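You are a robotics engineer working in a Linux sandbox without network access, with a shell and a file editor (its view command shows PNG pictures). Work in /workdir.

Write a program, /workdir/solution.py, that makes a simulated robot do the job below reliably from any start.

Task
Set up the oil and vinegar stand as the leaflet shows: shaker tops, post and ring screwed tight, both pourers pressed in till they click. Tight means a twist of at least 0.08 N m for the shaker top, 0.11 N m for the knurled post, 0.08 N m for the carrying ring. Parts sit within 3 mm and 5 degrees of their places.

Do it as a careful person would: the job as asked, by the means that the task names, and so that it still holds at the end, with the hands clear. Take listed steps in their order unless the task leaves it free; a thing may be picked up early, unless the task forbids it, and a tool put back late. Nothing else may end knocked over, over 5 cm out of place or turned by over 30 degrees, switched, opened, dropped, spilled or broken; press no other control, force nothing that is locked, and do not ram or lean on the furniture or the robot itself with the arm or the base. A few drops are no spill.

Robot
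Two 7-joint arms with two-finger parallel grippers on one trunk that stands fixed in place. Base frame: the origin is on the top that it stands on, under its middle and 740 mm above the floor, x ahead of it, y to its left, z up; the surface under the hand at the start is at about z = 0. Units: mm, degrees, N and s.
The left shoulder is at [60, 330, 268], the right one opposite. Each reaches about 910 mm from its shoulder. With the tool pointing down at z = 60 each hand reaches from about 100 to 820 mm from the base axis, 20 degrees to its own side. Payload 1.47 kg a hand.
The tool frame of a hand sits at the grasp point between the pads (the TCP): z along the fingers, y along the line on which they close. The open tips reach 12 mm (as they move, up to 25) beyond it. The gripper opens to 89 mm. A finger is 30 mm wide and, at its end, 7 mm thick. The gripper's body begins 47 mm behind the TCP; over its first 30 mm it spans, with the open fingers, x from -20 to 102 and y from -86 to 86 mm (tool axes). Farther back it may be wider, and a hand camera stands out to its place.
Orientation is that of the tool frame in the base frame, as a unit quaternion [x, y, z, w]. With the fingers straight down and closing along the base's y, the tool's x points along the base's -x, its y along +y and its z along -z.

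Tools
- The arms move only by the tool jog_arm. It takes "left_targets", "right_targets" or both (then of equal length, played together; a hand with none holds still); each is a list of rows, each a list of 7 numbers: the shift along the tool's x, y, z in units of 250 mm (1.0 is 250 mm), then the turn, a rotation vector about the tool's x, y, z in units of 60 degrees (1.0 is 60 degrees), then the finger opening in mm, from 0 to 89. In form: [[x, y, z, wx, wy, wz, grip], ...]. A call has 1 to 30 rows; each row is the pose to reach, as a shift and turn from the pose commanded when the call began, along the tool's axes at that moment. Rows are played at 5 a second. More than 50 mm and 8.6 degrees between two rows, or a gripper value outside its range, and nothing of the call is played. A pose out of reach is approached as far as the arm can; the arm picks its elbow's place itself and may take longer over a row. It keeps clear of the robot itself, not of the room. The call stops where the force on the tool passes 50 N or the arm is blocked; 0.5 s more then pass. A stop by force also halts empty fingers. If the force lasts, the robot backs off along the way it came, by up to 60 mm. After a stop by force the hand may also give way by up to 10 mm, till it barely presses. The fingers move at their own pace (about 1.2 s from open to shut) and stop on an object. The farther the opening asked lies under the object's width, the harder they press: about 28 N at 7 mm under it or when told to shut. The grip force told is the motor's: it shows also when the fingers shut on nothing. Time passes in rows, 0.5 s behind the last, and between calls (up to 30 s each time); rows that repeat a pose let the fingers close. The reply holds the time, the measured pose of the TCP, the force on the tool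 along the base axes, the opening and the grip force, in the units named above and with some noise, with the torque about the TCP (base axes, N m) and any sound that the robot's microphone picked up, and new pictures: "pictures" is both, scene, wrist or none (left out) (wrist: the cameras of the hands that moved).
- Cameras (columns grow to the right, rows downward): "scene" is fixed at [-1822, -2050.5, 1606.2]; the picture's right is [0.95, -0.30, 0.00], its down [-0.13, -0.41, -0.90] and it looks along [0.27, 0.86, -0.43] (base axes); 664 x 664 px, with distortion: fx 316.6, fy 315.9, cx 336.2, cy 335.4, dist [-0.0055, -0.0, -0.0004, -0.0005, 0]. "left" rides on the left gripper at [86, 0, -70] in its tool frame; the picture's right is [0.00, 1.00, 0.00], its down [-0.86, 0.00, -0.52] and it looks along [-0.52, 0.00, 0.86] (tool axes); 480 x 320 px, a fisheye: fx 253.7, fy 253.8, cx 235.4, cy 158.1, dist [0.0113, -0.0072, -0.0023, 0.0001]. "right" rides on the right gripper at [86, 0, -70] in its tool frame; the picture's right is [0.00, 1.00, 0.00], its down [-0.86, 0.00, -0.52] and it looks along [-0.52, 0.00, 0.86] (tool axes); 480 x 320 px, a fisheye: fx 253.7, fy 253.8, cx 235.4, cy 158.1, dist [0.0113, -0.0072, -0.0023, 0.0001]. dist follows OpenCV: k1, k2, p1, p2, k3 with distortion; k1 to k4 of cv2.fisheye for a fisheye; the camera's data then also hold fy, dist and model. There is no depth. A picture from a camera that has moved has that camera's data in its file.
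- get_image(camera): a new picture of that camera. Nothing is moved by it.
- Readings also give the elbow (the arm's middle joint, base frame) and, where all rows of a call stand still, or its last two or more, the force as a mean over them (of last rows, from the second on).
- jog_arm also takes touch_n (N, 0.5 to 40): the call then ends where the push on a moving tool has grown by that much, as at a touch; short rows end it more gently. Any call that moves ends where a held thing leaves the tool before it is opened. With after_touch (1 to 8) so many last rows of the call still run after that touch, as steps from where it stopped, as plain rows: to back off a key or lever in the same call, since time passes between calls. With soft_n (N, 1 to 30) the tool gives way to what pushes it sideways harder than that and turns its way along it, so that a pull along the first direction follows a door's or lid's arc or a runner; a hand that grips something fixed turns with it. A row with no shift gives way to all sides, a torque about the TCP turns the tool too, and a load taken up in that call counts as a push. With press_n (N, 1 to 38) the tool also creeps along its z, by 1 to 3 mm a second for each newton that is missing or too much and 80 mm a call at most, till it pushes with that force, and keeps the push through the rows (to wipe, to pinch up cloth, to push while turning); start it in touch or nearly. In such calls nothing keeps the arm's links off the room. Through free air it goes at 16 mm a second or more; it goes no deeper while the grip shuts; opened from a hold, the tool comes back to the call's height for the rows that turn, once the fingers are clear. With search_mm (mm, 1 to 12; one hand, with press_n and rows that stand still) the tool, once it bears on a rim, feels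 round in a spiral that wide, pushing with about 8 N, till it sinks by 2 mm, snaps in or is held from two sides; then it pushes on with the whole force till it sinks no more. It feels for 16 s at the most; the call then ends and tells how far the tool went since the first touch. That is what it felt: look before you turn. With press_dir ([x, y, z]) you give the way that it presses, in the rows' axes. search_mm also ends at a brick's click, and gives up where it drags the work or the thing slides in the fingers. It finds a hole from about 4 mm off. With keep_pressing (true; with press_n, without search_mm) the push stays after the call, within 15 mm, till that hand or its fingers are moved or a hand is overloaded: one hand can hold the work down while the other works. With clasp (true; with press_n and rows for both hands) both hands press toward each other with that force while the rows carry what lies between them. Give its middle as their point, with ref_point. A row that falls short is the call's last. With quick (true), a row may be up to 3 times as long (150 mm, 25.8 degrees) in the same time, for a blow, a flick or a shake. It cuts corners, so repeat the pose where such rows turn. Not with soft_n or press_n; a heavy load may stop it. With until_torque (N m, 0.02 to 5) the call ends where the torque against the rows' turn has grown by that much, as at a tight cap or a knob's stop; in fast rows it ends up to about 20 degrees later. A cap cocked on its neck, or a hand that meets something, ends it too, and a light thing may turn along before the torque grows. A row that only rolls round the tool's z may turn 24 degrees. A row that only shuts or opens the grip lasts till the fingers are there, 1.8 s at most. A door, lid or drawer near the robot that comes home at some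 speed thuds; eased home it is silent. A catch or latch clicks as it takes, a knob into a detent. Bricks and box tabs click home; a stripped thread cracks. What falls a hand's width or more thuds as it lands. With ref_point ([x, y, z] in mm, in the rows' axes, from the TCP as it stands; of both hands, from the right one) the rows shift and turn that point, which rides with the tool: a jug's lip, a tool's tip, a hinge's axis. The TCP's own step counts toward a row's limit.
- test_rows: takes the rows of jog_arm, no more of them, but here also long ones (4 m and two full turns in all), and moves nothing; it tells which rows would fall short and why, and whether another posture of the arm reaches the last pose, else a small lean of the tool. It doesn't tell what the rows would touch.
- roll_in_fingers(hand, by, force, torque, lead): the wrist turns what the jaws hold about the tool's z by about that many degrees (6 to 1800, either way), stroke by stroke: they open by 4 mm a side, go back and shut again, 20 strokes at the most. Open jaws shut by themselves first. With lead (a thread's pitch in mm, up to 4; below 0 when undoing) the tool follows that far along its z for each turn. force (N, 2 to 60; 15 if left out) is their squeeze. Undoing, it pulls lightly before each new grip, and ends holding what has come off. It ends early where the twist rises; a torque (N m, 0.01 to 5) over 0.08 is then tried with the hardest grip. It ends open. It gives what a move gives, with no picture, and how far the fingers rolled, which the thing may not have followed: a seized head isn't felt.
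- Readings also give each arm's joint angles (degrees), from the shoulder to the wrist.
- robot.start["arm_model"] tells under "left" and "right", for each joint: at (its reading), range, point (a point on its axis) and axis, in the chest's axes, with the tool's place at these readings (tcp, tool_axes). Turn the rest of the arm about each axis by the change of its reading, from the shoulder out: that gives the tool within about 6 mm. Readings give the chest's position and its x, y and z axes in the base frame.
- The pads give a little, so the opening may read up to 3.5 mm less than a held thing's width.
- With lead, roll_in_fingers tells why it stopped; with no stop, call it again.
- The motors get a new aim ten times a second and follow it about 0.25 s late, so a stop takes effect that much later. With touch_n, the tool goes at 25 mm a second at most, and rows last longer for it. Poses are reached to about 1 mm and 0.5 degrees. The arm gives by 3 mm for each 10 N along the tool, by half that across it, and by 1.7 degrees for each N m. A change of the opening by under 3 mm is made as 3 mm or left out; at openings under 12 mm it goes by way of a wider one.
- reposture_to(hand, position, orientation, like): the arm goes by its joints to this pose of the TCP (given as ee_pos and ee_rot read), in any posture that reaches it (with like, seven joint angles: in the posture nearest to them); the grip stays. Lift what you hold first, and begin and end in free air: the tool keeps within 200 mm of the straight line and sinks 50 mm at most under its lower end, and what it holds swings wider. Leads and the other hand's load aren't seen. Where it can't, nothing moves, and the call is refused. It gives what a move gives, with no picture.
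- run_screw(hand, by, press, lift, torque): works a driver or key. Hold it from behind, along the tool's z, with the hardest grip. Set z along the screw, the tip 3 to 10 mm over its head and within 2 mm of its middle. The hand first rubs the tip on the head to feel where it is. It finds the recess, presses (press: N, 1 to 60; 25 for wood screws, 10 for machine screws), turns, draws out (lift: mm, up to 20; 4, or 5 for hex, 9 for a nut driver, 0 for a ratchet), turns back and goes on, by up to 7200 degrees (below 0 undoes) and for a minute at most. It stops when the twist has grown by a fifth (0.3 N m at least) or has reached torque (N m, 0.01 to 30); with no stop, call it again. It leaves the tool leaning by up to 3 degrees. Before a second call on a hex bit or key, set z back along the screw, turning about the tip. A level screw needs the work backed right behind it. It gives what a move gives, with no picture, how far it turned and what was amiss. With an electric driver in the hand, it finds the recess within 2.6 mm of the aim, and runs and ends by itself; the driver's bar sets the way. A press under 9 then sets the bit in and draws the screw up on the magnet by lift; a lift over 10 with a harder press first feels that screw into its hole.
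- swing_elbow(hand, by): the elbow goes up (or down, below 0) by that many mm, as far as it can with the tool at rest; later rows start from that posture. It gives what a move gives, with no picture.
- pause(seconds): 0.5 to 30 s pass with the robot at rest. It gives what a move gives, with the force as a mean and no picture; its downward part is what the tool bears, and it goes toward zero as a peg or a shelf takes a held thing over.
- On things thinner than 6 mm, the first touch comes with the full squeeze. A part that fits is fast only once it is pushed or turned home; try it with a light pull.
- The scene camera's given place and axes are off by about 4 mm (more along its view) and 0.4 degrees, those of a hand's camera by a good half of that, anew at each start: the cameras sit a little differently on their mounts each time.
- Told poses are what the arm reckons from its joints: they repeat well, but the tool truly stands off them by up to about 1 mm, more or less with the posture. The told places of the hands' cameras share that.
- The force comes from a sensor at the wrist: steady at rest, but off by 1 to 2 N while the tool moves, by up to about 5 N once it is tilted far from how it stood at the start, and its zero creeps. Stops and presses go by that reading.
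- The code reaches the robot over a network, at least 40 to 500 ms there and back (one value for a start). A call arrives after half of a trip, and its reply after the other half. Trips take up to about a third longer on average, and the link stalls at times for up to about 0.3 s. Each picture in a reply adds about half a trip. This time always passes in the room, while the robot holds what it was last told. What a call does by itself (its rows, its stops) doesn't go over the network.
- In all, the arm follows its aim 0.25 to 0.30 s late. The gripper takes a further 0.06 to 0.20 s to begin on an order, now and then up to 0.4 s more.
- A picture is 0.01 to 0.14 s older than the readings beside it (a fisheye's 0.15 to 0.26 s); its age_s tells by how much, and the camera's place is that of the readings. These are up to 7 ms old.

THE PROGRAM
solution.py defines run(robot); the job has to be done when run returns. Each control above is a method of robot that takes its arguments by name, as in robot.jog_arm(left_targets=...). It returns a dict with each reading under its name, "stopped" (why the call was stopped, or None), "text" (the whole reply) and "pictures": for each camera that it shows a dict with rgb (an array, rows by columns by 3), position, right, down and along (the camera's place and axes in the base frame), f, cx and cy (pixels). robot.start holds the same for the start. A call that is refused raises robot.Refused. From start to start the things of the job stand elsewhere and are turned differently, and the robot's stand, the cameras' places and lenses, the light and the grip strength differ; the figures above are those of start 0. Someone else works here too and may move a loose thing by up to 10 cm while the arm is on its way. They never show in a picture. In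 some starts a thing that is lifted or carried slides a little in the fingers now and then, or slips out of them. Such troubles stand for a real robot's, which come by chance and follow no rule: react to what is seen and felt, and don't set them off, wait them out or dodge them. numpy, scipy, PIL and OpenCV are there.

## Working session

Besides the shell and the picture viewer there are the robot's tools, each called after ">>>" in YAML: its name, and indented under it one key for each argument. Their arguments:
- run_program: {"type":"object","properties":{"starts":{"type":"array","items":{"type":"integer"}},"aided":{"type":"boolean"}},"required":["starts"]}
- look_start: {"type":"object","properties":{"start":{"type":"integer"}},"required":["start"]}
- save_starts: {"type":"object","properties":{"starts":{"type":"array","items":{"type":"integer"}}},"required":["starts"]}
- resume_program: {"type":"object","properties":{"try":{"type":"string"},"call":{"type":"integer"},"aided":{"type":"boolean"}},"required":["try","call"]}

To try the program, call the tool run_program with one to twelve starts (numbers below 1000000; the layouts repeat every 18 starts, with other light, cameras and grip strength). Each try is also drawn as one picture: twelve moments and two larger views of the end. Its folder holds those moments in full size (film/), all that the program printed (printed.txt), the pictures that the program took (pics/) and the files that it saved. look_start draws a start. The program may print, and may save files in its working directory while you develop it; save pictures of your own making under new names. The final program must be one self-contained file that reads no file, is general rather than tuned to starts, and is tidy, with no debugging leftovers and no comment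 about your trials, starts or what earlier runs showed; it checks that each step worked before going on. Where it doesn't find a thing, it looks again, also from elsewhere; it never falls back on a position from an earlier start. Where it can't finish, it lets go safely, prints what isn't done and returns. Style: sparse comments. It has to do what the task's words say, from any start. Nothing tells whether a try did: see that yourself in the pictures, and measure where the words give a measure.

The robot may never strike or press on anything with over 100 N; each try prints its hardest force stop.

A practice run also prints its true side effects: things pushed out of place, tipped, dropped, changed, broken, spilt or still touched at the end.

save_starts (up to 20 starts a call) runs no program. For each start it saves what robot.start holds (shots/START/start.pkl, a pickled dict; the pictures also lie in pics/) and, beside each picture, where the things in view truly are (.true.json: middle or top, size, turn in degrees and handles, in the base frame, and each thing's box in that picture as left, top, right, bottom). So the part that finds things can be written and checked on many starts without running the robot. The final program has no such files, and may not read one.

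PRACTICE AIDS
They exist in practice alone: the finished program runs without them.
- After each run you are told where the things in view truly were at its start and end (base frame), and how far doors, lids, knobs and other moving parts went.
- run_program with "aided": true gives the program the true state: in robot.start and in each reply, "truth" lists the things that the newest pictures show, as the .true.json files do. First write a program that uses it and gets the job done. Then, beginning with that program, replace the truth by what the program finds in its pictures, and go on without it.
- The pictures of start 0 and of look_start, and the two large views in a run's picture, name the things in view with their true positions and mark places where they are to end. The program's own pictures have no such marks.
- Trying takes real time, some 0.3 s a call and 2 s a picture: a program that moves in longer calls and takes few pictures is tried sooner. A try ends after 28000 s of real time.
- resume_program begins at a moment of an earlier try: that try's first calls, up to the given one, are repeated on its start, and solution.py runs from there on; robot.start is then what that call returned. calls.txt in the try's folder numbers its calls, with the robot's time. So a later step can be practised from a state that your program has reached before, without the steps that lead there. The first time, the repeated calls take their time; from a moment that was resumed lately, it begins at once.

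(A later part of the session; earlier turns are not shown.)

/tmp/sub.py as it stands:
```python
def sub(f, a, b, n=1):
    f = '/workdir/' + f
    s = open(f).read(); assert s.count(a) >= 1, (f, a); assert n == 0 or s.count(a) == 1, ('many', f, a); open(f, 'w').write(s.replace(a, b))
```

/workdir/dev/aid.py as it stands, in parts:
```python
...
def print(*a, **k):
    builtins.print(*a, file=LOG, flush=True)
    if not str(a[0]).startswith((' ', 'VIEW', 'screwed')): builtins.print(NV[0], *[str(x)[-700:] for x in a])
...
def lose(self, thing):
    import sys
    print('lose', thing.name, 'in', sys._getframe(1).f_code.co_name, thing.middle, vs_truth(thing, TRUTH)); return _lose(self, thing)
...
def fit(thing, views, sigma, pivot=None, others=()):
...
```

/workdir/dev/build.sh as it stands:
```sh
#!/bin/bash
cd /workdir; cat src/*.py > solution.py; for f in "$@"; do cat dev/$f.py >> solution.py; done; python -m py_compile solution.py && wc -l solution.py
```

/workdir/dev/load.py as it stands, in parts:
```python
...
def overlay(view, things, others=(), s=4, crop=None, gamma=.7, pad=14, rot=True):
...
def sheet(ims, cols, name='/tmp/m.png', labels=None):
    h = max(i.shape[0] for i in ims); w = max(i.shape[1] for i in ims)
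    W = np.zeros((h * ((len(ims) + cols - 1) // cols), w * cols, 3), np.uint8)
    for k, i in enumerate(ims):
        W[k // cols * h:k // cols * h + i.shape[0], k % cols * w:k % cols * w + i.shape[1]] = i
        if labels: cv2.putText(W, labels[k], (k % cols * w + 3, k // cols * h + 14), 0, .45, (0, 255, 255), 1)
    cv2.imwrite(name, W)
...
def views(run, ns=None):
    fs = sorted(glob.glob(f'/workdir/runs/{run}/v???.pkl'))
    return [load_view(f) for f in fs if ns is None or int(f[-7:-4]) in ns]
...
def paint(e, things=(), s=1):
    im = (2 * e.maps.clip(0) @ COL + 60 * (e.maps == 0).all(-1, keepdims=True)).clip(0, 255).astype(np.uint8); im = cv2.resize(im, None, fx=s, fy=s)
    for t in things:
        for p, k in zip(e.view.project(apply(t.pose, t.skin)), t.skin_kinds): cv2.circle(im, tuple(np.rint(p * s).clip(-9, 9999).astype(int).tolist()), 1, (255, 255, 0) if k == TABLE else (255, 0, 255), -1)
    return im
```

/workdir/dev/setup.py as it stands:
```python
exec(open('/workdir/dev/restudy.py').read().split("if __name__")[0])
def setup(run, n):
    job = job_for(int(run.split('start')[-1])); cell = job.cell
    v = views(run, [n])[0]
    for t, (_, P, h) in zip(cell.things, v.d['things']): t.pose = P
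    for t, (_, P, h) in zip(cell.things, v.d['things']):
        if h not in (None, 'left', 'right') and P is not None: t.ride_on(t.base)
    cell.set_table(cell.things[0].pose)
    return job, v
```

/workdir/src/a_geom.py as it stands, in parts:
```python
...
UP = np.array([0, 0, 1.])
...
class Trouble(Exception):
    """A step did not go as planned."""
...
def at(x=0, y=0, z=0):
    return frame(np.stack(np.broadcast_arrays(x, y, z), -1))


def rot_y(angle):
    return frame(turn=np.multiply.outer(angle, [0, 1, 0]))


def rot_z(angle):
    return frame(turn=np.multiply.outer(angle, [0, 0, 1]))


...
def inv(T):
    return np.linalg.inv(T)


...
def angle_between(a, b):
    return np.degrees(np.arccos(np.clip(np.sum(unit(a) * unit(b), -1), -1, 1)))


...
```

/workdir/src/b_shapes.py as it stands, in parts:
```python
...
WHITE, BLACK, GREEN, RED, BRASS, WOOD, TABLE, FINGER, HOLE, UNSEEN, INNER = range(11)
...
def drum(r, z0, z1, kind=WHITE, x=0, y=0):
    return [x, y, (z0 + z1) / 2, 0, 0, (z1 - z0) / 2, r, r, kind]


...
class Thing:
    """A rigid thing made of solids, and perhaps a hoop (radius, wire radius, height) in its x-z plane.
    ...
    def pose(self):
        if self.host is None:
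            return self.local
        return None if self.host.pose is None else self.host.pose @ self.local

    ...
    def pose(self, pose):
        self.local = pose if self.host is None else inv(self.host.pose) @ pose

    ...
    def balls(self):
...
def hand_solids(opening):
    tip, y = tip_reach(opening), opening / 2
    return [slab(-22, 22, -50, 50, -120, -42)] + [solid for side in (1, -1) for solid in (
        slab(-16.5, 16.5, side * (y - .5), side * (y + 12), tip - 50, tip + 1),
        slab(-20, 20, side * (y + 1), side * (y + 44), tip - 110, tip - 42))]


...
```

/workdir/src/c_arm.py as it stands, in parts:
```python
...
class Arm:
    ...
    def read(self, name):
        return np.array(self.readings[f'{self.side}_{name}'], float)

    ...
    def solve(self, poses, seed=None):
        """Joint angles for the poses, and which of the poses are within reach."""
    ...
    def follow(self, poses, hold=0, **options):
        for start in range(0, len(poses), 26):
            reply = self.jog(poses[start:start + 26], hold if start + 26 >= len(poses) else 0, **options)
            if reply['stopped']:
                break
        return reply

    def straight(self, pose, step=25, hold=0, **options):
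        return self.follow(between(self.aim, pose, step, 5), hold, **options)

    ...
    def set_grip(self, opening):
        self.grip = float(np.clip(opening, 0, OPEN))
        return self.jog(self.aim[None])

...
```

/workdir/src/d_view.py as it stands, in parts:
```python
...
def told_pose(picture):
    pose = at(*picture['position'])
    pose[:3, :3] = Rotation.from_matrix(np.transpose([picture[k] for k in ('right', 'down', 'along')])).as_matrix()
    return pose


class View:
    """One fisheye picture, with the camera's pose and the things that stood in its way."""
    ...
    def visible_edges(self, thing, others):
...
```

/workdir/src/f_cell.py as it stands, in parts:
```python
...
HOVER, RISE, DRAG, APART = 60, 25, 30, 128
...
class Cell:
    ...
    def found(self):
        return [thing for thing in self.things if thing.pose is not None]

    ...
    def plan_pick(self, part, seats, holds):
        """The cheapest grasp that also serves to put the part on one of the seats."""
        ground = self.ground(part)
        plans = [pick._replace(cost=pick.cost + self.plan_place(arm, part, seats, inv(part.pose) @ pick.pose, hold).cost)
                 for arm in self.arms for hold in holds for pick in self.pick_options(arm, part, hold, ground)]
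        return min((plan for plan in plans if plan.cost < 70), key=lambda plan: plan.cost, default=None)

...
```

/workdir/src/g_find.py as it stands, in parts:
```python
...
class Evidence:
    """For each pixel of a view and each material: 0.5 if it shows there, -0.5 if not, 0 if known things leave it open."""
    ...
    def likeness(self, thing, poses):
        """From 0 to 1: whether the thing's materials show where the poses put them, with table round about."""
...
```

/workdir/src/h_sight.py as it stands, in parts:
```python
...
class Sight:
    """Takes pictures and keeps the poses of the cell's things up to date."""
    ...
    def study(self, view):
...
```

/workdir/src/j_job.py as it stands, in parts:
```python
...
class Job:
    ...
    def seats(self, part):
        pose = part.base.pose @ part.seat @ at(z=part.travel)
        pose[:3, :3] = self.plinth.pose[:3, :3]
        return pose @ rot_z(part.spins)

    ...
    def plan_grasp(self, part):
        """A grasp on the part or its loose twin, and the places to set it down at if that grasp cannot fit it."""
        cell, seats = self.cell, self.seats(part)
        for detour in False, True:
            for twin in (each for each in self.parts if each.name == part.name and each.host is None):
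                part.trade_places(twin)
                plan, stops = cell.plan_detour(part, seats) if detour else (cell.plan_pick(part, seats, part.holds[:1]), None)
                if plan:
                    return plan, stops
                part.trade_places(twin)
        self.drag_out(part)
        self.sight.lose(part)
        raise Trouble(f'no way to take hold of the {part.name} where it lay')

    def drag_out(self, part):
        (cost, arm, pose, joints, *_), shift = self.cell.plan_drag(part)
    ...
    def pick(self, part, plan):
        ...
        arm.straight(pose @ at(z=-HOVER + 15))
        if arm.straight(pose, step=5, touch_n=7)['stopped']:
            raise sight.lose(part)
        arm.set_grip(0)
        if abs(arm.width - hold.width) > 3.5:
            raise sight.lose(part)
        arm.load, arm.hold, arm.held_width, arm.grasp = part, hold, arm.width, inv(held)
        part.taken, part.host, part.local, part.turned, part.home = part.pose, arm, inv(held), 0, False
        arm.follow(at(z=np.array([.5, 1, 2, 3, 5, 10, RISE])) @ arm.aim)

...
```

```bash
cd /workdir && export OMP_NUM_THREADS=1 && cat > /tmp/e.py <<'EOF'
exec(open('/tmp/sub.py').read())
sub('src/j_job.py', "arm.follow(at(z=np.array([.5, 1, 2, 3, 5, 10, RISE])) @ arm.aim)", "arm.straight(at(z=RISE) @ arm.aim, step=5)")
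EOF
python /tmp/e.py; cat dev/truthpose.py | head -12; cat > dev/c84.py <<'EOF'
exec(open('/workdir/dev/setup.py').read())
def case84():
    job, v = setup('061_start84', 1); cell, sight = job.cell, job.sight
    mounts = {}
    for w in views('060_start84', range(1, 12)): mounts[w.d['side']] = (inv(told_pose(w.d['picture'])) @ w.pose, inv(told_pose(w.d['picture'])) @ w.d['tcp'])
    fs = sorted((f for f in glob.glob('/workdir/runs/059_start84/pics/*.png') if 'scene' not in f), key=lambda f: int(os.path.basename(f).split('_')[0]))[10:-2]
    def get(i):
        f = fs[i]; j = json.load(open(f.replace('.png', '.json'))); j['rgb'] = cv2.imread(f)[..., ::-1]
        side = 'left' if 'left' in f else 'right'; arm = cell.arms[side == 'right']; tcp = told_pose(j) @ mounts[side][1]
        blockers = [Thing('hand', hand_solids(88.7), tcp), cell.trunk]
        for each in cell.arms:
            c, r = each.balls(arm.solve(tcp)[0] if each is arm else each.parked[None], 88)
            s = [drum(r, z - r, z + r, WHITE, x, y) for (x, y, z), r in zip(c[0], r)]
            blockers.append(Thing('arm', s[:12] if each is arm else s, at()))
        return View(j, told_pose(j) @ mounts[side][0], blockers)
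    part = job.parts[0]; part.handled = True; part.last_seen = np.array([265, -96, 90.])
    return job, part, get, len(fs)
EOF
cat > /tmp/t.py <<'EOF'
exec(open('/workdir/dev/c84.py').read())
job, part, get, N = case84(); cell, sight = job.cell, job.sight
t=[t for t in views('061_start84',[1])[0].truth if 'salt' in t['name']][0]; print(t)
vs=[get(i) for i in range(5)]
for v in vs: v.evidence=Evidence(v,cell.found())
res=[]
for yaw in range(0,360,30):
  for spin in (0,30,60):
    part.pose=at(*t['centre'])@rot_z(yaw)@rot_y(52)@rot_z(spin)@at(z=-29)
    u=fit(part,vs,[3,3,3,4,4,4],others=[x for x in cell.found() if x is not part]); res.append((u,yaw,spin,part.pose))
res.sort(key=lambda r:-r[0]); print([(round(r[0],2),r[1],r[2]) for r in res[:8]]); part.pose=P=res[0][3]; print(P, part.middle); np.save('/tmp/P84.npy',P)
print([v.evidence.likeness(part,P[None])[0].round(2) for v in vs])
sheet([overlay(v,[part],cell.found(),crop=280,rot=False) for v in vs]+[paint(v.evidence,[part],.58) for v in vs],5)
EOF
python /tmp/t.py
```

```text
def true_pose(t):
    c, name = np.array(t['centre'], float), t['name']
    if 'leaflet' in name: return at(c[0], c[1], 0) @ rot_z(t['yaw']) @ Leaflet.rests[0]
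    if t['tilt'] < 3 or not any(k in name for k in ('ring', 'pourer', 'bottle', 'shaker', 'post')):
        return at(c[0], c[1], t['foot_top_z'][0]) @ rot_z(t['yaw'])
    if 'ring' in name: return at(*c) @ rot_z(t['yaw'] - 90) @ rot_y(t['tilt']) @ rot_z(90) @ at(z=-28.3)
    return at(*c) @ rot_z(t['yaw'] + 180) @ rot_y(t['tilt']) @ at(z=-t['size'][2] / 2)
{'name': 'salt shaker', 'centre': [258.0, -90.0, 50.0], 'size': [34.0, 34.0, 57.0], 'yaw': -45.0, 'tilt': 52, 'foot_top_z': [19.0, 81.0]}
[(np.float64(0.83), 150, 0), (np.float64(0.8), 120, 0), (np.float64(0.7), 120, 30), (np.float64(0.63), 150, 60), (np.float64(0.56), 120, 60), (np.float64(0.46), 150, 30), (np.float64(0.42), 90, 60), (np.float64(0.39), 90, 0)]
[[  -0.45   -0.7    -0.55  273.32]
 [   0.44   -0.71    0.55 -104.62]
 [  -0.78    0.      0.62   32.06]
 [   0.      0.      0.      1.  ]] [257.28 -88.66  50.12]
[np.float64(0.43), np.float64(0.62), np.float64(0.0), np.float64(0.0), np.float64(0.54)]
```

View /tmp/m.png

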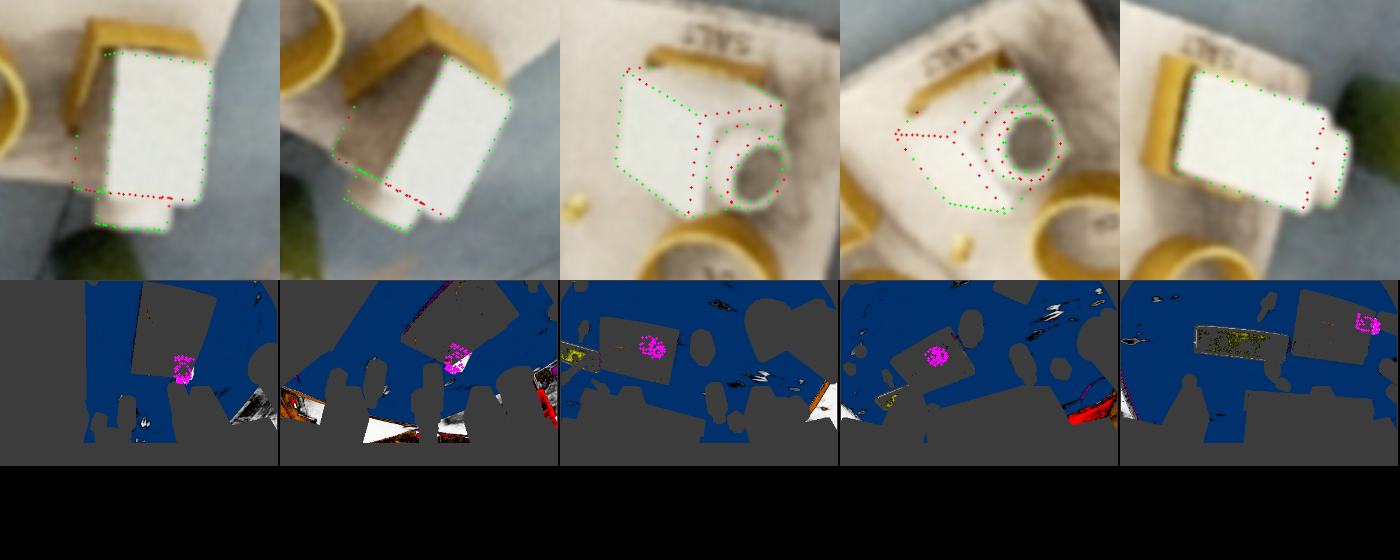

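```bash
cd /workdir && export OMP_NUM_THREADS=1 && cat > /tmp/t.py <<'EOF'
exec(open('/workdir/dev/c84.py').read())
job, part, get, N = case84(); cell, sight = job.cell, job.sight
P=part.pose=np.load('/tmp/P84.npy')
p=cell.plan_pick(part,job.seats(part),part.holds[:1]); print('plan',p and (p.cost,p.arm.side,p.pose[:3,2]))
part.local=None; n=0; t0=time.time()
for i in range(int(sys.argv[1]),int(sys.argv[2])):
    v=get(i); v.evidence=Evidence(v,cell.found()); sight.study(v); n+=1
    if part.pose is not None:
        vs=[e.view for e in sight.evidence[-5:]]
        print(i,n,part.middle,'axis err',angle_between(part.pose[:3,2],P[:3,2]).round(), 'edges',[len(v.visible_edges(part,[])) for v in vs], round(time.time()-t0),flush=True); sight.lose(part); n=0
EOF
(timeout 500 python /tmp/t.py 0 70 > /tmp/o1 2>&1 & timeout 500 python /tmp/t.py 70 150 > /tmp/o2 2>&1; wait); cat /tmp/o1 /tmp/o2
```

```text
plan (np.float64(32.53064925366857), 'right', array([ 0.26, -0.26, -0.93]))
4 5 [249.37 -83.85  41.97] axis err 90.0 edges [60, 65, 88, 82, 53] 10
39 35 [262.65 -93.07  52.83] axis err 120.0 edges [87, 127, 88, 90, 72] 137
52 13 [230.1  -51.54  17.  ] axis err 39.0 edges [52, 93, 118, 83, 54] 165
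plan (np.float64(32.53064925366857), 'right', array([ 0.26, -0.26, -0.93]))
73 4 [ 193.8  -513.25   26.7 ] axis err 145.0 edges [36, 47, 33, 40] 6
77 4 [ 110.88 -415.91   32.37] axis err 133.0 edges [39, 0, 39, 148] 11
91 14 [267.2  -81.34  53.97] axis err 116.0 edges [99, 142, 121, 153, 98] 40
109 18 [258.79 -90.01  50.1 ] axis err 5.0 edges [156, 182, 65, 114, 135] 86
```

```bash
cd /workdir && cat > /tmp/e.py <<'EOF'
exec(open('/tmp/sub.py').read())
sub('src/j_job.py', '''        self.drag_out(part)
        self.sight.lose(part)
        raise Trouble''', '''        try:
            self.drag_out(part)
        finally:
            self.sight.lose(part)
        raise Trouble''')
EOF
python /tmp/e.py; cat > dev/drop.py <<'EOF'

_bring = Job.bring_over
DROP = dict(at=None)
def bring_over(self, arm, seats):
    r = _bring(self, arm, seats); part = arm.load
    if 'rng' not in DROP:
        DROP['rng'] = np.random.default_rng(int(self.sight.last[arm].focal[0] * 10 + self.sight.last[arm].centre[0] * 1000)); DROP['first'] = DROP['rng'].integers(8)
    if self.stops is None and not getattr(part, 'dropped', False) and self.parts.index(part) >= DROP['first']:
        part.dropped = True
        arm.straight(at(*DROP['rng'].normal(0, 9, 2), 5) @ arm.aim)
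        err = self.sight.lose(part); arm.load = None; arm.set_grip(arm.width + 14)
        DROP['at'], DROP['part'] = NV[0], part; print('  DROP', part.name)
        raise Trouble('  dropped')
    return r
Job.bring_over = bring_over
_look = Sight.look
def look(self, arm):
    if DROP['at'] is not None:
        if DROP['part'].host is DROP['part'].base: print('RECOVERED', DROP['part'].name, NV[0] - DROP['at']); DROP['at'] = None
        elif NV[0] > DROP['at'] + 32: print('GIVE UP', DROP['part'].name, [(t['centre'], t['tilt']) for t in TRUTH if DROP['part'].name in t['name']]); raise Done()
    return _look(self, arm)
Sight.look = look
class Done(Exception): pass
_jr = Job.run
def jrun(self):
    try: _jr(self)
    except Done: pass
Job.run = jrun
_print = print
def print(*a, **k):
    if str(a[0]).startswith(('lose', 'dabs', 'cpu')) or 'is not where it was' in str(a[0]): a = (' ', *a)
    _print(*a, **k)
EOF
dev/build.sh aid drop; cat dev/refinds.py
```

```text
1868 solution.py
exec(open('/workdir/dev/refind.py').read().split("if __name__ == '__main__':\n    vs")[0])
for r in sys.argv[1:]:
  for d in sorted(glob.glob(f'/workdir/runs/{r}*')):
    if not os.path.exists(d + '/log.txt'): continue
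    V = [l.split() for l in open(d + '/log.txt') if l.startswith('VIEW')]; why = {int(l[1]): l[2] for l in V}
    first = min([n for n in why if why[n] == 'pick'], default=999)
    for a in sorted(why):
        if a > first and why[a] == 'search' and why[a - 1] != 'search':
            b = a
            while why.get(b + 1) == 'search' and b < a + 11: b += 1
            if b > a: replay(os.path.basename(d), a, b, 'x', True)
```

>>> run_program:
  starts: [0,1,2,3,4,5]
  aided: true

```text
start 0: the program ran to its end; ended at 634 s after 409 calls; force stops 0; side effects: none; picture: runs/062_start0/film.png
truly, at the start (base frame, mm): salt shaker middle [272.0, 148.0, 29.0], turned -31.0 degrees; pepper shaker middle [229.0, -221.0, 29.0], turned 173.0 degrees; oil bottle middle [418.0, 136.0, 58.0], turned -130.0 degrees; vinegar bottle middle [149.0, 120.0, 58.0], turned -165.0 degrees; shaker top middle [257.0, -326.0, 9.0], turned 134.0 degrees; shaker top middle [180.0, -341.0, 9.0], turned -79.0 degrees; knurled post middle [368.0, -246.0, 75.0], turned -91.0 degrees; carrying ring middle [440.0, -21.0, 7.0], turned -56.0 degrees; pourer middle [125.0, -161.0, 11.0], turned 48.0 degrees; leaflet middle [635.0, -140.0, 133.0], turned -100.0 degrees; marble plinth middle [305.0, -50.0, 20.0], turned -90.0 degrees
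truly, at the end (base frame, mm): salt shaker middle [269.0, -5.0, 49.0], turned 1.0 degrees; pepper shaker middle [269.0, -95.0, 49.0], turned -180.0 degrees; oil bottle middle [418.0, 136.0, 58.0], turned -130.0 degrees; vinegar bottle middle [149.0, 120.0, 58.0], turned -165.0 degrees; shaker top middle [269.0, -5.0, 77.0], turned -143.0 degrees; shaker top middle [389.0, 331.0, 9.0], turned 28.0 degrees; knurled post middle [368.0, -246.0, 75.0], turned -91.0 degrees; carrying ring middle [440.0, -21.0, 7.0], turned -56.0 degrees; pourer middle [67.0, -185.0, 11.0], turned -88.0 degrees; pourer middle [125.0, -161.0, 11.0], turned 48.0 degrees
15 refound shaker top 2 0.8 [258.3  79.3   8.4] 0.0 truth [257.0, 78.0, 9.0] 55.0 180 err [ 1.3  1.3 -0.6]
18 RECOVERED shaker top 5
27 refound shaker top 2 0.78 [289.4 236.2   8.4] 0.0 truth [289.0, 236.0, 9.0] -169.0 180 err [ 0.4  0.2 -0.6]
37 refound shaker top 2 0.76 [302.1 249.3   8.4] 0.0 truth [302.0, 249.0, 9.0] 0.0 180 err [ 0.1  0.3 -0.6]
44 refound shaker top 2 0.77 [357.2 297.9   8.3] 0.0 truth [360.0, 300.0, 9.0] 24.0 180 err [-2.8 -2.1 -0.7]
51 refound shaker top 2 0.74 [305.5 318.5   8.3] 0.0 truth [305.0, 319.0, 9.0] 28.0 180 err [ 0.5 -0.5 -0.7]
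54 Not done: shaker top, knurled post, carrying ring, oil bottle, vinegar bottle, pourer, pourer

start 1: the program ran to its end; ended at 870 s after 426 calls; force stops 0; side effects: none; picture: runs/062_start1/film.png
truly, at the start (base frame, mm): salt shaker middle [241.0, 56.0, 29.0], turned -151.0 degrees; pepper shaker middle [199.0, 108.0, 29.0], turned -60.0 degrees; oil bottle middle [27.0, 148.0, 58.0], turned -20.0 degrees; vinegar bottle middle [143.0, 48.0, 58.0], turned -103.0 degrees; shaker top middle [366.0, -253.0, 9.0], turned -34.0 degrees; shaker top middle [669.0, -63.0, 9.0], turned 92.0 degrees; knurled post middle [495.0, -181.0, 75.0], turned -54.0 degrees; carrying ring middle [208.0, -196.0, 7.0], turned -142.0 degrees; pourer middle [430.0, -17.0, 11.0], turned -145.0 degrees; pourer middle [395.0, -336.0, 11.0], turned 12.0 degrees; leaflet middle [474.0, 191.0, 133.0], turned -51.0 degrees; fittings block middle [530.0, -229.0, 10.0], turned -54.0 degrees; marble plinth middle [322.0, -102.0, 20.0], turned -45.0 degrees
truly, at the end (base frame, mm): salt shaker middle [265.0, -96.0, 49.0], turned -137.0 degrees; pepper shaker middle [328.0, -160.0, 49.0], turned -137.0 degrees; oil bottle middle [27.0, 148.0, 58.0], turned -20.0 degrees; vinegar bottle middle [143.0, 48.0, 58.0], turned -103.0 degrees; shaker top middle [354.0, -137.0, 45.0], turned -19.0 degrees; shaker top middle [265.0, -96.0, 77.0], turned -71.0 degrees; knurled post middle [495.0, -181.0, 75.0], turned -54.0 degrees; carrying ring middle [208.0, -196.0, 7.0], turned -142.0 degrees; pourer middle [430.0, -17.0, 11.0], turned -145.0 degrees; pourer middle [395.0, -336.0, 11.0], turned 12.0 degrees; marble plinth middle [322.0, -102.0, 20.0],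 turned -45.0 degrees; fittings block middle [530.0, -229.0, 10.0], turned -54.0 degrees; leaflet middle [474.0, 191.0, 133.0], turned -51.0 degrees
16 refound shaker top 2 0.66 [ 258.3 -100.6   77.1] 1.0 truth [226.0, -36.0, 15.0] 51.0 136 err [ 32.3 -64.6  62.1]
16 BAD FIND shaker top 0.66 [ 258.3 -100.6   77.1] truth [226.0, -36.0, 15.0] 51.0 136 err [ 32.3 -64.6  62.1]
19 refound shaker top 2 0.69 [228.8 -34.5  16.5] 90.0 truth [226.0, -36.0, 15.0] 51.0 136 err [2.8 1.5 1.5]
24 refound shaker top 2 0.77 [220.6 -39.    8.6] 180.0 truth [217.0, -40.0, 9.0] 18.0 180 err [ 3.6  1.  -0.4]
26 RECOVERED shaker top 12
39 refound shaker top 2 0.6 [ 327.5 -153.4   74. ] 7.0 truth [355.0, -137.0, 46.0] -18.0 141 err [-27.5 -16.4  28. ]
39 BAD FIND shaker top 0.6 [ 327.5 -153.4   74. ] truth [355.0, -137.0, 46.0] -18.0 141 err [-27.5 -16.4  28. ]
51 refound shaker top 11 0.61 [ 332.3 -155.9   71.3] 7.0 truth [354.0, -137.0, 45.0] -19.0 131 err [-21.7 -18.9  26.3]
51 BAD FIND shaker top 0.61 [ 332.3 -155.9   71.3] truth [354.0, -137.0, 45.0] -19.0 131 err [-21.7 -18.9  26.3]
64 refound shaker top 12 0.61 [ 330.3 -159.1   67.8] 14.0 truth [354.0, -137.0, 45.0] -19.0 131 err [-23.7 -22.1  22.8]
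64 BAD FIND shaker top 0.61 [ 330.3 -159.1   67.8] truth [354.0, -137.0, 45.0] -19.0 131 err [-23.7 -22.1  22.8]
70 refound shaker top 4 0.67 [ 127.3 -410.7   13.1] 150.0 truth [265.0, -96.0, 77.0] -71.0 0 err [-137.7 -314.7  -63.9]
70 BAD FIND shaker top 0.67 [ 127.3 -410.7   13.1] truth [265.0, -96.0, 77.0] -71.0 0 err [-137.7 -314.7  -63.9]
70 GIVE UP shaker top [([354.0, -137.0, 45.0], 131), ([265.0, -96.0, 77.0], 0)]

start 2: the program ran to its end; ended at 666 s after 371 calls; force stops 0; side effects: none; picture: runs/062_start2/film.png
truly, at the start (base frame, mm): salt shaker middle [464.0, -151.0, 29.0], turned -47.0 degrees; pepper shaker middle [757.0, 67.0, 29.0], turned -20.0 degrees; oil bottle middle [603.0, 94.0, 58.0], turned 79.0 degrees; vinegar bottle middle [772.0, -163.0, 58.0], turned 92.0 degrees; shaker top middle [320.0, 112.0, 9.0], turned 26.0 degrees; shaker top middle [95.0, 143.0, 9.0], turned -91.0 degrees; knurled post middle [267.0, -93.0, 75.0], turned -172.0 degrees; carrying ring middle [488.0, 142.0, 7.0], turned 97.0 degrees; pourer middle [287.0, -6.0, 11.0], turned 161.0 degrees; pourer middle [232.0, 11.0, 11.0], turned 95.0 degrees; marble plinth middle [450.0, -5.0, 20.0], turned -180.0 degrees; leaflet middle [516.0, -364.0, 133.0], turned -178.0 degrees; fittings block middle [208.0, -101.0, 10.0], turned -172.0 degrees
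truly, at the end (base frame, mm): salt shaker middle [495.0, 31.0, 49.0], turned -1.0 degrees; pepper shaker middle [405.0, 31.0, 49.0], turned -90.0 degrees; oil bottle middle [603.0, 94.0, 58.0], turned 79.0 degrees; vinegar bottle middle [772.0, -163.0, 58.0], turned 92.0 degrees; shaker top middle [317.0, 226.0, 9.0], turned 14.0 degrees; shaker top middle [495.0, 31.0, 77.0], turned 92.0 degrees; knurled post middle [267.0, -93.0, 75.0], turned -172.0 degrees; carrying ring middle [488.0, 142.0, 7.0], turned 97.0 degrees; pourer middle [287.0, -6.0, 11.0], turned 161.0 degrees; pourer middle [232.0, 11.0, 11.0], turned 95.0 degrees; leaflet middle [516.0, -364.0, 133.0], turned -178.0 degrees
18 refound shaker top 2 0.79 [381.2 121.1   8.3] 0.0 truth [382.0, 122.0, 9.0] 153.0 180 err [-0.8 -0.9 -0.7]
22 refound shaker top 2 0.8 [146.8  61.6   8.4] 0.0 truth [147.0, 62.0, 9.0] -90.0 0 err [-0.2 -0.4 -0.6]
24 RECOVERED shaker top 8
49 refound shaker top 2 0.79 [315.8 216.4  16.5] 90.0 truth [316.0, 218.0, 9.0] 3.0 180 err [-0.2 -1.6  7.5]
53 Not done: shaker top, knurled post, carrying ring, oil bottle, vinegar bottle, pourer, pourer

start 3: the program ran to its end; ended at 652 s after 383 calls; force stops 0; side effects: none; picture: runs/062_start3/film.png
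truly, at the start (base frame, mm): salt shaker middle [440.0, -34.0, 29.0], turned 135.0 degrees; pepper shaker middle [413.0, 78.0, 29.0], turned 157.0 degrees; oil bottle middle [339.0, 270.0, 58.0], turned 158.0 degrees; vinegar bottle middle [395.0, 381.0, 58.0], turned -55.0 degrees; shaker top middle [126.0, -165.0, 9.0], turned -25.0 degrees; shaker top middle [212.0, -271.0, 9.0], turned -120.0 degrees; knurled post middle [358.0, -142.0, 75.0], turned -94.0 degrees; carrying ring middle [172.0, -12.0, 7.0], turned 73.0 degrees; pourer middle [542.0, -191.0, 11.0], turned -102.0 degrees; pourer middle [210.0, -130.0, 11.0], turned 128.0 degrees; fittings block middle [353.0, -202.0, 10.0], turned -94.0 degrees; marble plinth middle [305.0, 50.0, 20.0], turned -90.0 degrees; leaflet middle [636.0, 133.0, 133.0], turned -92.0 degrees
truly, at the end (base frame, mm): salt shaker middle [269.0, 94.0, 49.0], turned -179.0 degrees; pepper shaker middle [268.0, 4.0, 49.0], turned -180.0 degrees; oil bottle middle [339.0, 270.0, 58.0], turned 158.0 degrees; vinegar bottle middle [395.0, 381.0, 58.0], turned -55.0 degrees; shaker top middle [271.0, 526.0, 9.0], turned -119.0 degrees; shaker top middle [269.0, 94.0, 77.0], turned 121.0 degrees; knurled post middle [358.0, -142.0, 75.0], turned -94.0 degrees; carrying ring middle [172.0, -12.0, 7.0], turned 73.0 degrees; pourer middle [542.0, -191.0, 11.0], turned -102.0 degrees; pourer middle [210.0, -130.0, 11.0], turned 128.0 degrees
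15 refound shaker top 2 0.78 [268.5 168.9  16.5] 90.0 truth [268.0, 171.0, 9.0] 24.0 180 err [ 0.5 -2.1  7.5]
17 RECOVERED shaker top 4
23 refound shaker top 2 0.85 [263.8 165.9   8.3] 0.0 truth [261.0, 168.0, 9.0] 19.0 180 err [ 2.8 -2.1 -0.7]
31 refound shaker top 2 0.76 [214.3 268.    8.3] 0.0 truth [212.0, 267.0, 9.0] -153.0 180 err [ 2.3  1.  -0.7]
41 refound shaker top 2 0.8 [216.9 392.6   8.3] 0.0 truth [217.0, 395.0, 9.0] 74.0 180 err [-0.1 -2.4 -0.7]
51 refound shaker top 2 0.73 [213.7 467.1   8.6] 180.0 truth [211.0, 469.0, 9.0] -102.0 180 err [ 2.7 -1.9 -0.4]
53 Not done: shaker top, knurled post, carrying ring, oil bottle, vinegar bottle, pourer, pourer

start 4: the program ran to its end; ended at 644 s after 383 calls; force stops 0; side effects: none; picture: runs/062_start4/film.png
truly, at the start (base frame, mm): salt shaker middle [126.0, -180.0, 29.0], turned -56.0 degrees; pepper shaker middle [248.0, 88.0, 29.0], turned 19.0 degrees; oil bottle middle [264.0, 231.0, 58.0], turned -8.0 degrees; vinegar bottle middle [118.0, 135.0, 58.0], turned -6.0 degrees; shaker top middle [123.0, 3.0, 9.0], turned 1.0 degrees; shaker top middle [512.0, -113.0, 9.0], turned 52.0 degrees; knurled post middle [403.0, -184.0, 75.0], turned -45.0 degrees; carrying ring middle [378.0, -11.0, 7.0], turned 94.0 degrees; pourer middle [368.0, -299.0, 11.0], turned -77.0 degrees; pourer middle [624.0, -311.0, 11.0], turned -46.0 degrees; leaflet middle [550.0, 81.0, 133.0], turned -50.0 degrees; fittings block middle [446.0, -226.0, 10.0], turned -45.0 degrees; marble plinth middle [251.0, -102.0, 20.0], turned -45.0 degrees
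truly, at the end (base frame, mm): salt shaker middle [218.0, -125.0, 47.0], turned -45.0 degrees; pepper shaker middle [272.0, 98.0, 29.0], turned 7.0 degrees; oil bottle middle [264.0, 231.0, 58.0], turned -8.0 degrees; vinegar bottle middle [118.0, 135.0, 58.0], turned -6.0 degrees; shaker top middle [214.0, -68.0, 46.0], turned -67.0 degrees; shaker top middle [200.0, -106.0, 59.0], turned -139.0 degrees; knurled post middle [403.0, -184.0, 75.0], turned -45.0 degrees; carrying ring middle [378.0, -11.0, 7.0], turned 94.0 degrees; pourer middle [368.0, -299.0, 11.0], turned -77.0 degrees; pourer middle [624.0, -311.0, 11.0], turned -46.0 degrees; leaflet middle [550.0, 81.0, 133.0], turned -50.0 degrees; marble plinth middle [251.0, -103.0, 20.0], turned -45.0 degrees; fittings block middle [446.0, -226.0, 10.0], turned -45.0 degrees
19 refound shaker top 4 0.62 [197.4 -93.   76. ] 7.0 truth [213.0, -66.0, 47.0] -75.0 146 err [-15.6 -27.   29. ]
19 BAD FIND shaker top 0.62 [197.4 -93.   76. ] truth [213.0, -66.0, 47.0] -75.0 146 err [-15.6 -27.   29. ]
22 RECOVERED shaker top 7
23 no room to turn the hand
30 refound shaker top 2 0.63 [ 259.6 -162.9   77.2] 2.0 truth [200.0, -106.0, 59.0] -140.0 64 err [ 59.6 -56.9  18.2]
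30 BAD FIND shaker top 0.63 [ 259.6 -162.9   77.2] truth [200.0, -106.0, 59.0] -140.0 64 err [ 59.6 -56.9  18.2]
38 reposture_to was refused: it found no way there; nothing moved
41 refound shaker top 8 0.64 [ 264.3 -161.4   70.4] 3.0 truth [200.0, -106.0, 59.0] -140.0 64 err [ 64.3 -55.4  11.4]
41 BAD FIND shaker top 0.64 [ 264.3 -161.4   70.4] truth [200.0, -106.0, 59.0] -140.0 64 err [ 64.3 -55.4  11.4]
46 refound shaker top 4 0.65 [ 258.  -164.4   70.1] 3.0 truth [200.0, -106.0, 59.0] -139.0 64 err [ 58.  -58.4  11.1]
46 BAD FIND shaker top 0.65 [ 258.  -164.4   70.1] truth [200.0, -106.0, 59.0] -139.0 64 err [ 58.  -58.4  11.1]
55 refound shaker top 5 0.62 [ 259.9 -162.6   69.7] 4.0 truth [200.0, -106.0, 59.0] -139.0 64 err [ 59.9 -56.6  10.7]
55 BAD FIND shaker top 0.62 [ 259.9 -162.6   69.7] truth [200.0, -106.0, 59.0] -139.0 64 err [ 59.9 -56.6  10.7]
57 the pepper shaker is not seen in its place
58 the pepper shaker is not seen in its place
59 the pepper shaker is not seen in its place
61 GIVE UP shaker top [([214.0, -68.0, 46.0], 128), ([200.0, -106.0, 59.0], 64)]

start 5: the program ran to its end; ended at 654 s after 287 calls; force stops 0; side effects: none; picture: runs/062_start5/film.png
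truly, at the start (base frame, mm): salt shaker middle [232.0, -69.0, 29.0], turned 56.0 degrees; pepper shaker middle [184.0, 147.0, 29.0], turned -42.0 degrees; oil bottle middle [300.0, 33.0, 58.0], turned 63.0 degrees; vinegar bottle middle [164.0, -44.0, 58.0], turned 142.0 degrees; shaker top middle [504.0, -87.0, 9.0], turned 79.0 degrees; shaker top middle [315.0, -281.0, 9.0], turned -86.0 degrees; knurled post middle [546.0, -206.0, 75.0], turned -29.0 degrees; carrying ring middle [537.0, -409.0, 7.0], turned -136.0 degrees; pourer middle [449.0, -266.0, 11.0], turned -35.0 degrees; pourer middle [683.0, -408.0, 11.0], turned 81.0 degrees; leaflet middle [626.0, 13.0, 133.0], turned -44.0 degrees; marble plinth middle [357.0, -138.0, 20.0], turned -45.0 degrees; fittings block middle [599.0, -235.0, 10.0], turned -29.0 degrees
truly, at the end (base frame, mm): salt shaker middle [300.0, -132.0, 49.0], turned 45.0 degrees; pepper shaker middle [363.0, -196.0, 49.0], turned -135.0 degrees; oil bottle middle [300.0, 33.0, 58.0], turned 63.0 degrees; vinegar bottle middle [164.0, -44.0, 58.0], turned 142.0 degrees; shaker top middle [300.0, -132.0, 77.0], turned 164.0 degrees; shaker top middle [380.0, -145.0, 36.0], turned 64.0 degrees; knurled post middle [546.0, -206.0, 75.0], turned -29.0 degrees; carrying ring middle [537.0, -409.0, 7.0], turned -136.0 degrees; pourer middle [449.0, -266.0, 11.0], turned -35.0 degrees; pourer middle [683.0, -408.0, 11.0], turned 81.0 degrees; marble plinth middle [357.0, -138.0, 20.0], turned -45.0 degrees; leaflet middle [626.0, 13.0, 133.0], turned -44.0 degrees
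15 refound shaker top 2 0.91 [229.8 -51.5   8.4] 0.0 truth [229.0, -51.0, 9.0] 38.0 0 err [ 0.8 -0.5 -0.6]
17 RECOVERED shaker top 4
24 refound shaker top 2 0.62 [ 369.4 -201.3   74. ] 4.0 truth [380.0, -145.0, 36.0] 64.0 135 err [-10.6 -56.3  38. ]
24 BAD FIND shaker top 0.62 [ 369.4 -201.3   74. ] truth [380.0, -145.0, 36.0] 64.0 135 err [-10.6 -56.3  38. ]
46 refound shaker top 18 0.62 [ 150.4 -435.4   14.8] 148.0 truth [300.0, -132.0, 77.0] 164.0 0 err [-149.6 -303.4  -62.2]
46 BAD FIND shaker top 0.62 [ 150.4 -435.4   14.8] truth [300.0, -132.0, 77.0] 164.0 0 err [-149.6 -303.4  -62.2]
55 GIVE UP shaker top [([300.0, -132.0, 77.0], 0), ([380.0, -145.0, 36.0], 135)]
```

```bash
cd /workdir && awk '/^VIEW 21 /,/^VIEW 27 /' runs/062_start0/log.txt | sed "s/{'head pan.*//" | cut -c1-200 | grep -v cal; python - <<'EOF'
import pickle,glob
for s in (0,1,2,3):
    last=None; print('start',s)
    for f in sorted(glob.glob(f'/workdir/runs/062_start{s}/v???.pkl'))[12:]:
        v=pickle.load(open(f,'rb')); p=[(tuple(int(x) for x in t['centre']),t['tilt']) for t in v['truth'] if 'top' in t['name'] and t['tilt']>3]
        if p and p!=last: print(f[-7:-4],v['why'][:5],*p, end=' | '); last=p
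    print()
EOF
```

```text
VIEW 21 look left cpu 16
    fit plinth 0.83 moved [-0.3  0.3 -0.3] [ 0.   0.  -0.2] truth [305.0, -50.0, 20.0] -90.0 0 err [ 0.5  0.2 22.2]
    fit shaker top 0.75 moved [-0.1  0.2  0.5] [-0.4 -0.1  0. ] truth [269.0, -5.0, 77.0] -143.0 0 err [ 0.1  0.6 -0.5]
screwed shaker top 546.8788125013059
  210 l jog1  [269.3  -4.4 156.2] q [ 42  -9  16 139   3  50 -45] w 58.4 F [-0.1 -0.4  0.1] Tz 0.00  
  211 l rep  [249.2  60.2 139.3] q [ 34  -2   3 137  29  72 -70] w 58.4 F [-0.1 -0.5 -0.1] Tz -0.06  
  214 l rep  [282.8 136.8  56.8] q [   7   10   -2  154   63   67 -162] w 58.4 F [-0.2 -0.2 -0.1] Tz -0.01  
VIEW 22 look left cpu 38
    fit plinth 0.89 moved [-0.2 -0.7  0. ] [0.  0.  0.2] truth [305.0, -50.0, 20.0] -90.0 0 err [ 0.3 -0.5 22.2]
    fit shaker top 0.75 moved [-0.4 -0.1  0. ] [-0. -0. -0.] truth [257.0, 78.0, 9.0] 55.0 180 err [-0.   0.8 -0.3]
    fit shaker top 0.65 moved [-0.5 -0.3  0. ] [-0.  -0.  -0.1] truth [257.0, 78.0, 9.0] 55.0 180 err [-0.   0.5 -0.6]
    fit shaker top 0.61 moved [-0.2 -0.3  0. ] [-0.  -0.   0.1] truth [257.0, 78.0, 9.0] 55.0 180 err [ 0.2  0.5 -0.6]
    fit shaker top 0.75 moved [-0.1 -0.1  0. ] [ 0. -0.  0.] truth [257.0, 78.0, 9.0] 55.0 180 err [-0.1  0.7 -0.3]
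  216 l jog1  [276.4 124.6  49.8] q [   8   11   -1  154   66   65 -164] w 58.4 F [ 0.3 -0.3  0.2] Tz -0.07  
  218 l jog9 {'touch_n': 7} [261.   89.2  27.1] q [  12   15    4  154   76   61 -167] w 58.4 F [ 0.4 -0.2  0.3] Tz -0.08  
  220 l jog1  [261.1  89.1  27.1] q [  12   15    4  154   76   61 -167] w 32.4 F [ 0.3 -0.2  0.6] Tz -0.08  
  221 l jog5  [260.5  88.9  51.5] q [  12    9    4  156   74   62 -163] w 32.4 F [ 0.2 -0.2  0.3] Tz -0.07  
  224 l rep  [335.7 226.4 107.7] q [ -8  -8   1 154  47  64 -97] w 32.4 F [ 0.1 -0.3  0.2] Tz -0.03  
  227 l rep  [327.2 264.1  57.2] q [ -2   0   3 149  23  57  23] w 32.4 F [ 0.  -0.3  0.3] Tz -0.04  
VIEW 23 look left cpu 38
    fit shaker top 0.69 moved [ 0.4 -0.1  0.2] [ 0.7 -0.8  0. ] truth [313.0, 251.0, 46.0] 130.0 90 err [0.6 1.1 0.4]
  229 l jog2  [327.9 264.   39.3] q [ -2   5   3 148  24  54  22] w 32.4 F [ 0.2 -0.6  0.2] Tz -0.06  
  230 l jog2 {'touch_n': 7} [327.  264.3  31.7] q [ -2   6   3 148  24  53  21] w 32.4 F [ 0.4 -0.2  0.2] Tz -0.06  
  232 l jog21 {'touch_n': 5} [327.3 264.6  29. ] q [ -2   6   3 148  24  53  21] w 32.4 F [ 0.2 -0.2  0.7] Tz -0.04 row 5 (left hand): the force on the tool changed by as much as was asked; t 
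  dab shaker top h 1.7 fit 1.8
  233 l jog1  [327.3 264.6  29. ] q [ -2   6   3 148  24  53  21] w 42.4 F [-0.1 -0.2  0.4] Tz -0.03  
  234 l jog3  [350.9 284.8  81.2] q [ -4   1   1 143  20  63  23] w 42.4 F [ 0.  -0.5  0.2] Tz -0.05  
  236 r jog1  [ 338.4 -563.9  486.4] q [-38 -14  -1  88   0 106   0] w 59.2 F [ 0.  -0.3  0. ] Tz -0.01  
  238 l rep  [445.6 367.8 272.7] q [ -8  -6  -4 115  10  85  12] w 42.4 F [-0.2 -0.1  0.3] Tz -0.01  
  240 l rep  [402.4 453.8 486.6] q [-19 -14   0  88   0 106   0] w 42.4 F [-0.3 -0.3  0.2] Tz 0.01  
  241 r rep  [ 504.2 -441.2  410.3] q [-11  -4  -1  93  -3  89 -35] w 59.2 F [ 0.1 -0.3  0.3] Tz -0.01  
  243 r rep  [ 577.1 -215.6  323.3] q [ 16   4  -1  98  -6  72 -71] w 59.2 F [ 0.4 -0.2  0. ] Tz -0.01  
  245 r rep  [504.1  40.2 227.7] q [  40   14    2  102  -10   54 -105] w 59.2 F [0.4 0.2 0.3] Tz -0.02  
  247 r rep  [288.5 229.4 130.1] q [  67   23    3  107  -14   37 -141] w 59.2 F [-0.1  0.2  0.4] Tz -0.04  
  249 r rep  [287.8 229.9  90. ] q [  67   27    2  108  -16   32 -139] w 59.2 F [0.1 0.3 0.3] Tz -0.02  
VIEW 24 look right cpu 39
    fit shaker top 0.13 moved [-1.2 -0.8  0. ] [-0.  -0.  -0.2] truth [293.0, 240.0, 9.0] -165.0 180 err [19.4 11.5  7.5]
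    fit shaker top 0.48 moved [-19.6 -10.    0. ] [-0.  -0.   4.3] truth [293.0, 240.0, 9.0] -165.0 180 err [1.5 1.8 7.5]
    fit shaker top 0.57 moved [-0.  -0.8  0. ] [ 0.  -0.  -4.4] truth [293.0, 240.0, 9.0] -165.0 180 err [1.  1.4 7.5]
    fit shaker top 0.56 moved [ 0.1 -0.9  0. ] [-0.  0. -5.] truth [293.0, 240.0, 9.0] -165.0 180 err [1.  1.4 7.5]
    fit shaker top 0.51 moved [1.7 2.1 0. ] [-0.  -0.  -3.6] truth [293.0, 240.0, 9.0] -165.0 180 err [3.4 3.3 7.5]
    fit shaker top 0.5 moved [1.8 2.1 0. ] [-0.  -0.  -4.2] truth [293.0, 240.0, 9.0] -165.0 180 err [3.4 3.3 7.5]
  252 l jog1  [401.7 454.8 487.7] q [-19 -14  -1  88   0 106   0] w 58.4 F [-0.1 -0.4 -0.4] Tz 0.00  
  254 r rep  [404.2 -65.  168.8] q [  48   -3   -2  133  -28   52 -107] w 59.2 F [ 0.9 -0.1  0.2] Tz -0.05  
  256 r rep  [ 499.2 -256.8  275.5] q [ 19  -6  -1 118 -19  70 -71] w 59.2 F [ 0.8 -0.5 -0.1] Tz -0.04  
  258 r rep  [ 462.6 -448.3  383.3] q [-10 -10   0 103 -10  88 -35] w 59.2 F [-0.1 -0.4 -0.1] Tz -0.01  
  259 r rep  [ 338.4 -564.2  486.4] q [-38 -14  -2  88   0 106   1] w 59.2 F [ 0.2 -0.2  0.1] Tz -0.01  
  261 l rep  [434.3 345.4 282. ] q [ -7 -16   0 123   7  78  18] w 58.4 F [ 0.  -0.4 -0.3] Tz -0.01  
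  262 l rep  [322.  265.2  89.5] q [  6 -17   1 159  15  50  36] w 58.4 F [-0.4 -0.2  0.2] Tz -0.01  
VIEW 25 look left cpu 40
    fit shaker top 0.59 moved [5.8 5.2 0. ] [-0.  -0.  -0.5] truth [293.0, 240.0, 9.0] -165.0 180 err [9.2 8.5 7.5]
    fit shaker top 0.68 moved [5.8 5.6 0. ] [-0.  -0.  -1.8] truth [293.0, 240.0, 9.0] -165.0 180 err [9.3 8.7 7.5]
    fit shaker top 0.45 moved [4.8 1.7 0. ] [ 0.   0.  -0.3] truth [293.0, 240.0, 9.0] -165.0 180 err [8.3 5.3 7.5]
    fit shaker top 0.48 moved [-9.5 -9.9  0. ] [ 0.   0.  -7.5] truth [293.0, 240.0, 9.0] -165.0 180 err [-6.5 -5.5  7.5]
    fit shaker top 0.66 moved [ 0.  -0.4  0. ] [ 0.  -0.   0.8] truth [293.0, 240.0, 9.0] -165.0 180 err [9.2 8.4 7.5]
  265 l jog1  [326.2 268.4  75.2] q [  6 -14   1 158  15  47  35] w 58.4 F [ 0.2 -0.5 -0.2] Tz -0.03  
  267 l jog9 {'touch_n': 7} [316.8 260.4  31.6] q [  8  -6   2 161  19  36  32] w 58.4 F [ 0.1 -0.4 -0.2] Tz -0.02  
  269 l jog1  [316.9 260.3  31.6] q [  8  -6   2 161  19  36  32] w 0.0 F [ 0.  -0.7  0.1] Tz -0.03  
  lose shaker top in pick [302.2 248.4  16.5] truth [293.0, 240.0, 9.0] -165.0 180 err [9.2 8.4 7.5]
  the shaker top is not where it was
  271 l jog1  [316.9 260.3  31.6] q [  8  -6   2 161  19  36  32] w 12.0 F [-0.1 -0.5  0.1] Tz -0.02  
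  272 l jog2  [324.5 267.2  70.7] q [  6 -13   1 159  15  46  34] w 12.0 F [-0.3 -0.3  0.3] Tz -0.02  
  276 l jog1  [324.5 267.1  70.3] q [  6 -13   1 159  15  46  34] w 88.4 F [-0.3 -0.4  0.1] Tz -0.01  
  277 l rep  [314.  199.  238.3] q [ 30 -43   0 153  -4  65  38] w 88.4 F [-0.3  0.  -0.4] Tz 0.00  
VIEW 26 look left cpu 40
  280 l rep  [374.9 253.7 255.6] q [ 16 -32   0 142  -4  68  59] w 88.4 F [-0.2 -0.4  0.2] Tz 0.01  
VIEW 27 look left cpu 41
start 0
014 look ((257, 78, 9), 180) | 023 look ((313, 251, 46), 90) | 024 look ((293, 240, 9), 180) | 026 look ((289, 236, 9), 180) | 030 look ((325, 264, 47), 90) | 031 look ((306, 251, 9), 180) | 036 look ((302, 249, 9), 180) | 040 look ((343, 281, 46), 90) | 041 look ((356, 300, 9), 180) | 043 look ((360, 300, 9), 180) | 047 look ((293, 292, 47), 90) | 048 look ((303, 314, 9), 180) | 050 look ((305, 319, 9), 180) | 054 look ((388, 329, 39), 180) | 
start 1
015 look ((226, -36, 15), 136) | 023 look ((217, -40, 9), 180) | 031 look ((136, -96, 39), 180) | 032 look ((136, -96, 9), 180) | 033 look ((101, -205, 38), 180) | 034 look ((102, -204, 9), 180) | 035 look ((92, -128, 46), 90) | 036 look ((92, -127, 17), 90) | 037 look ((329, -159, 111), 5) | 038 look ((355, -137, 46), 141) | 041 look ((354, -137, 45), 131) | 
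start 2
017 look ((382, 122, 9), 180) | 029 look ((327, 233, 46), 90) | 030 look ((315, 212, 9), 180) | 048 look ((316, 218, 9), 180) | 
start 3
014 look ((268, 171, 9), 180) | 022 look ((261, 168, 9), 180) | 026 look ((239, 248, 38), 180) | 027 look ((240, 249, 9), 180) | 028 look ((199, 245, 46), 90) | 029 look ((212, 267, 9), 180) | 034 look ((198, 282, 39), 180) | 035 look ((198, 282, 9), 180) | 036 look ((275, 326, 38), 180) | 037 look ((275, 327, 9), 180) | 038 look ((240, 402, 47), 90) | 039 look ((217, 395, 9), 180) | 044 look ((231, 424, 39), 180) | 045 look ((230, 425, 9), 180) | 046 look ((295, 427, 39), 180) | 047 look ((295, 428, 9), 180) | 048 look ((202, 490, 47), 90) | 049 look ((211, 469, 9), 180) | 053 look ((271, 525, 39), 180) | 
```

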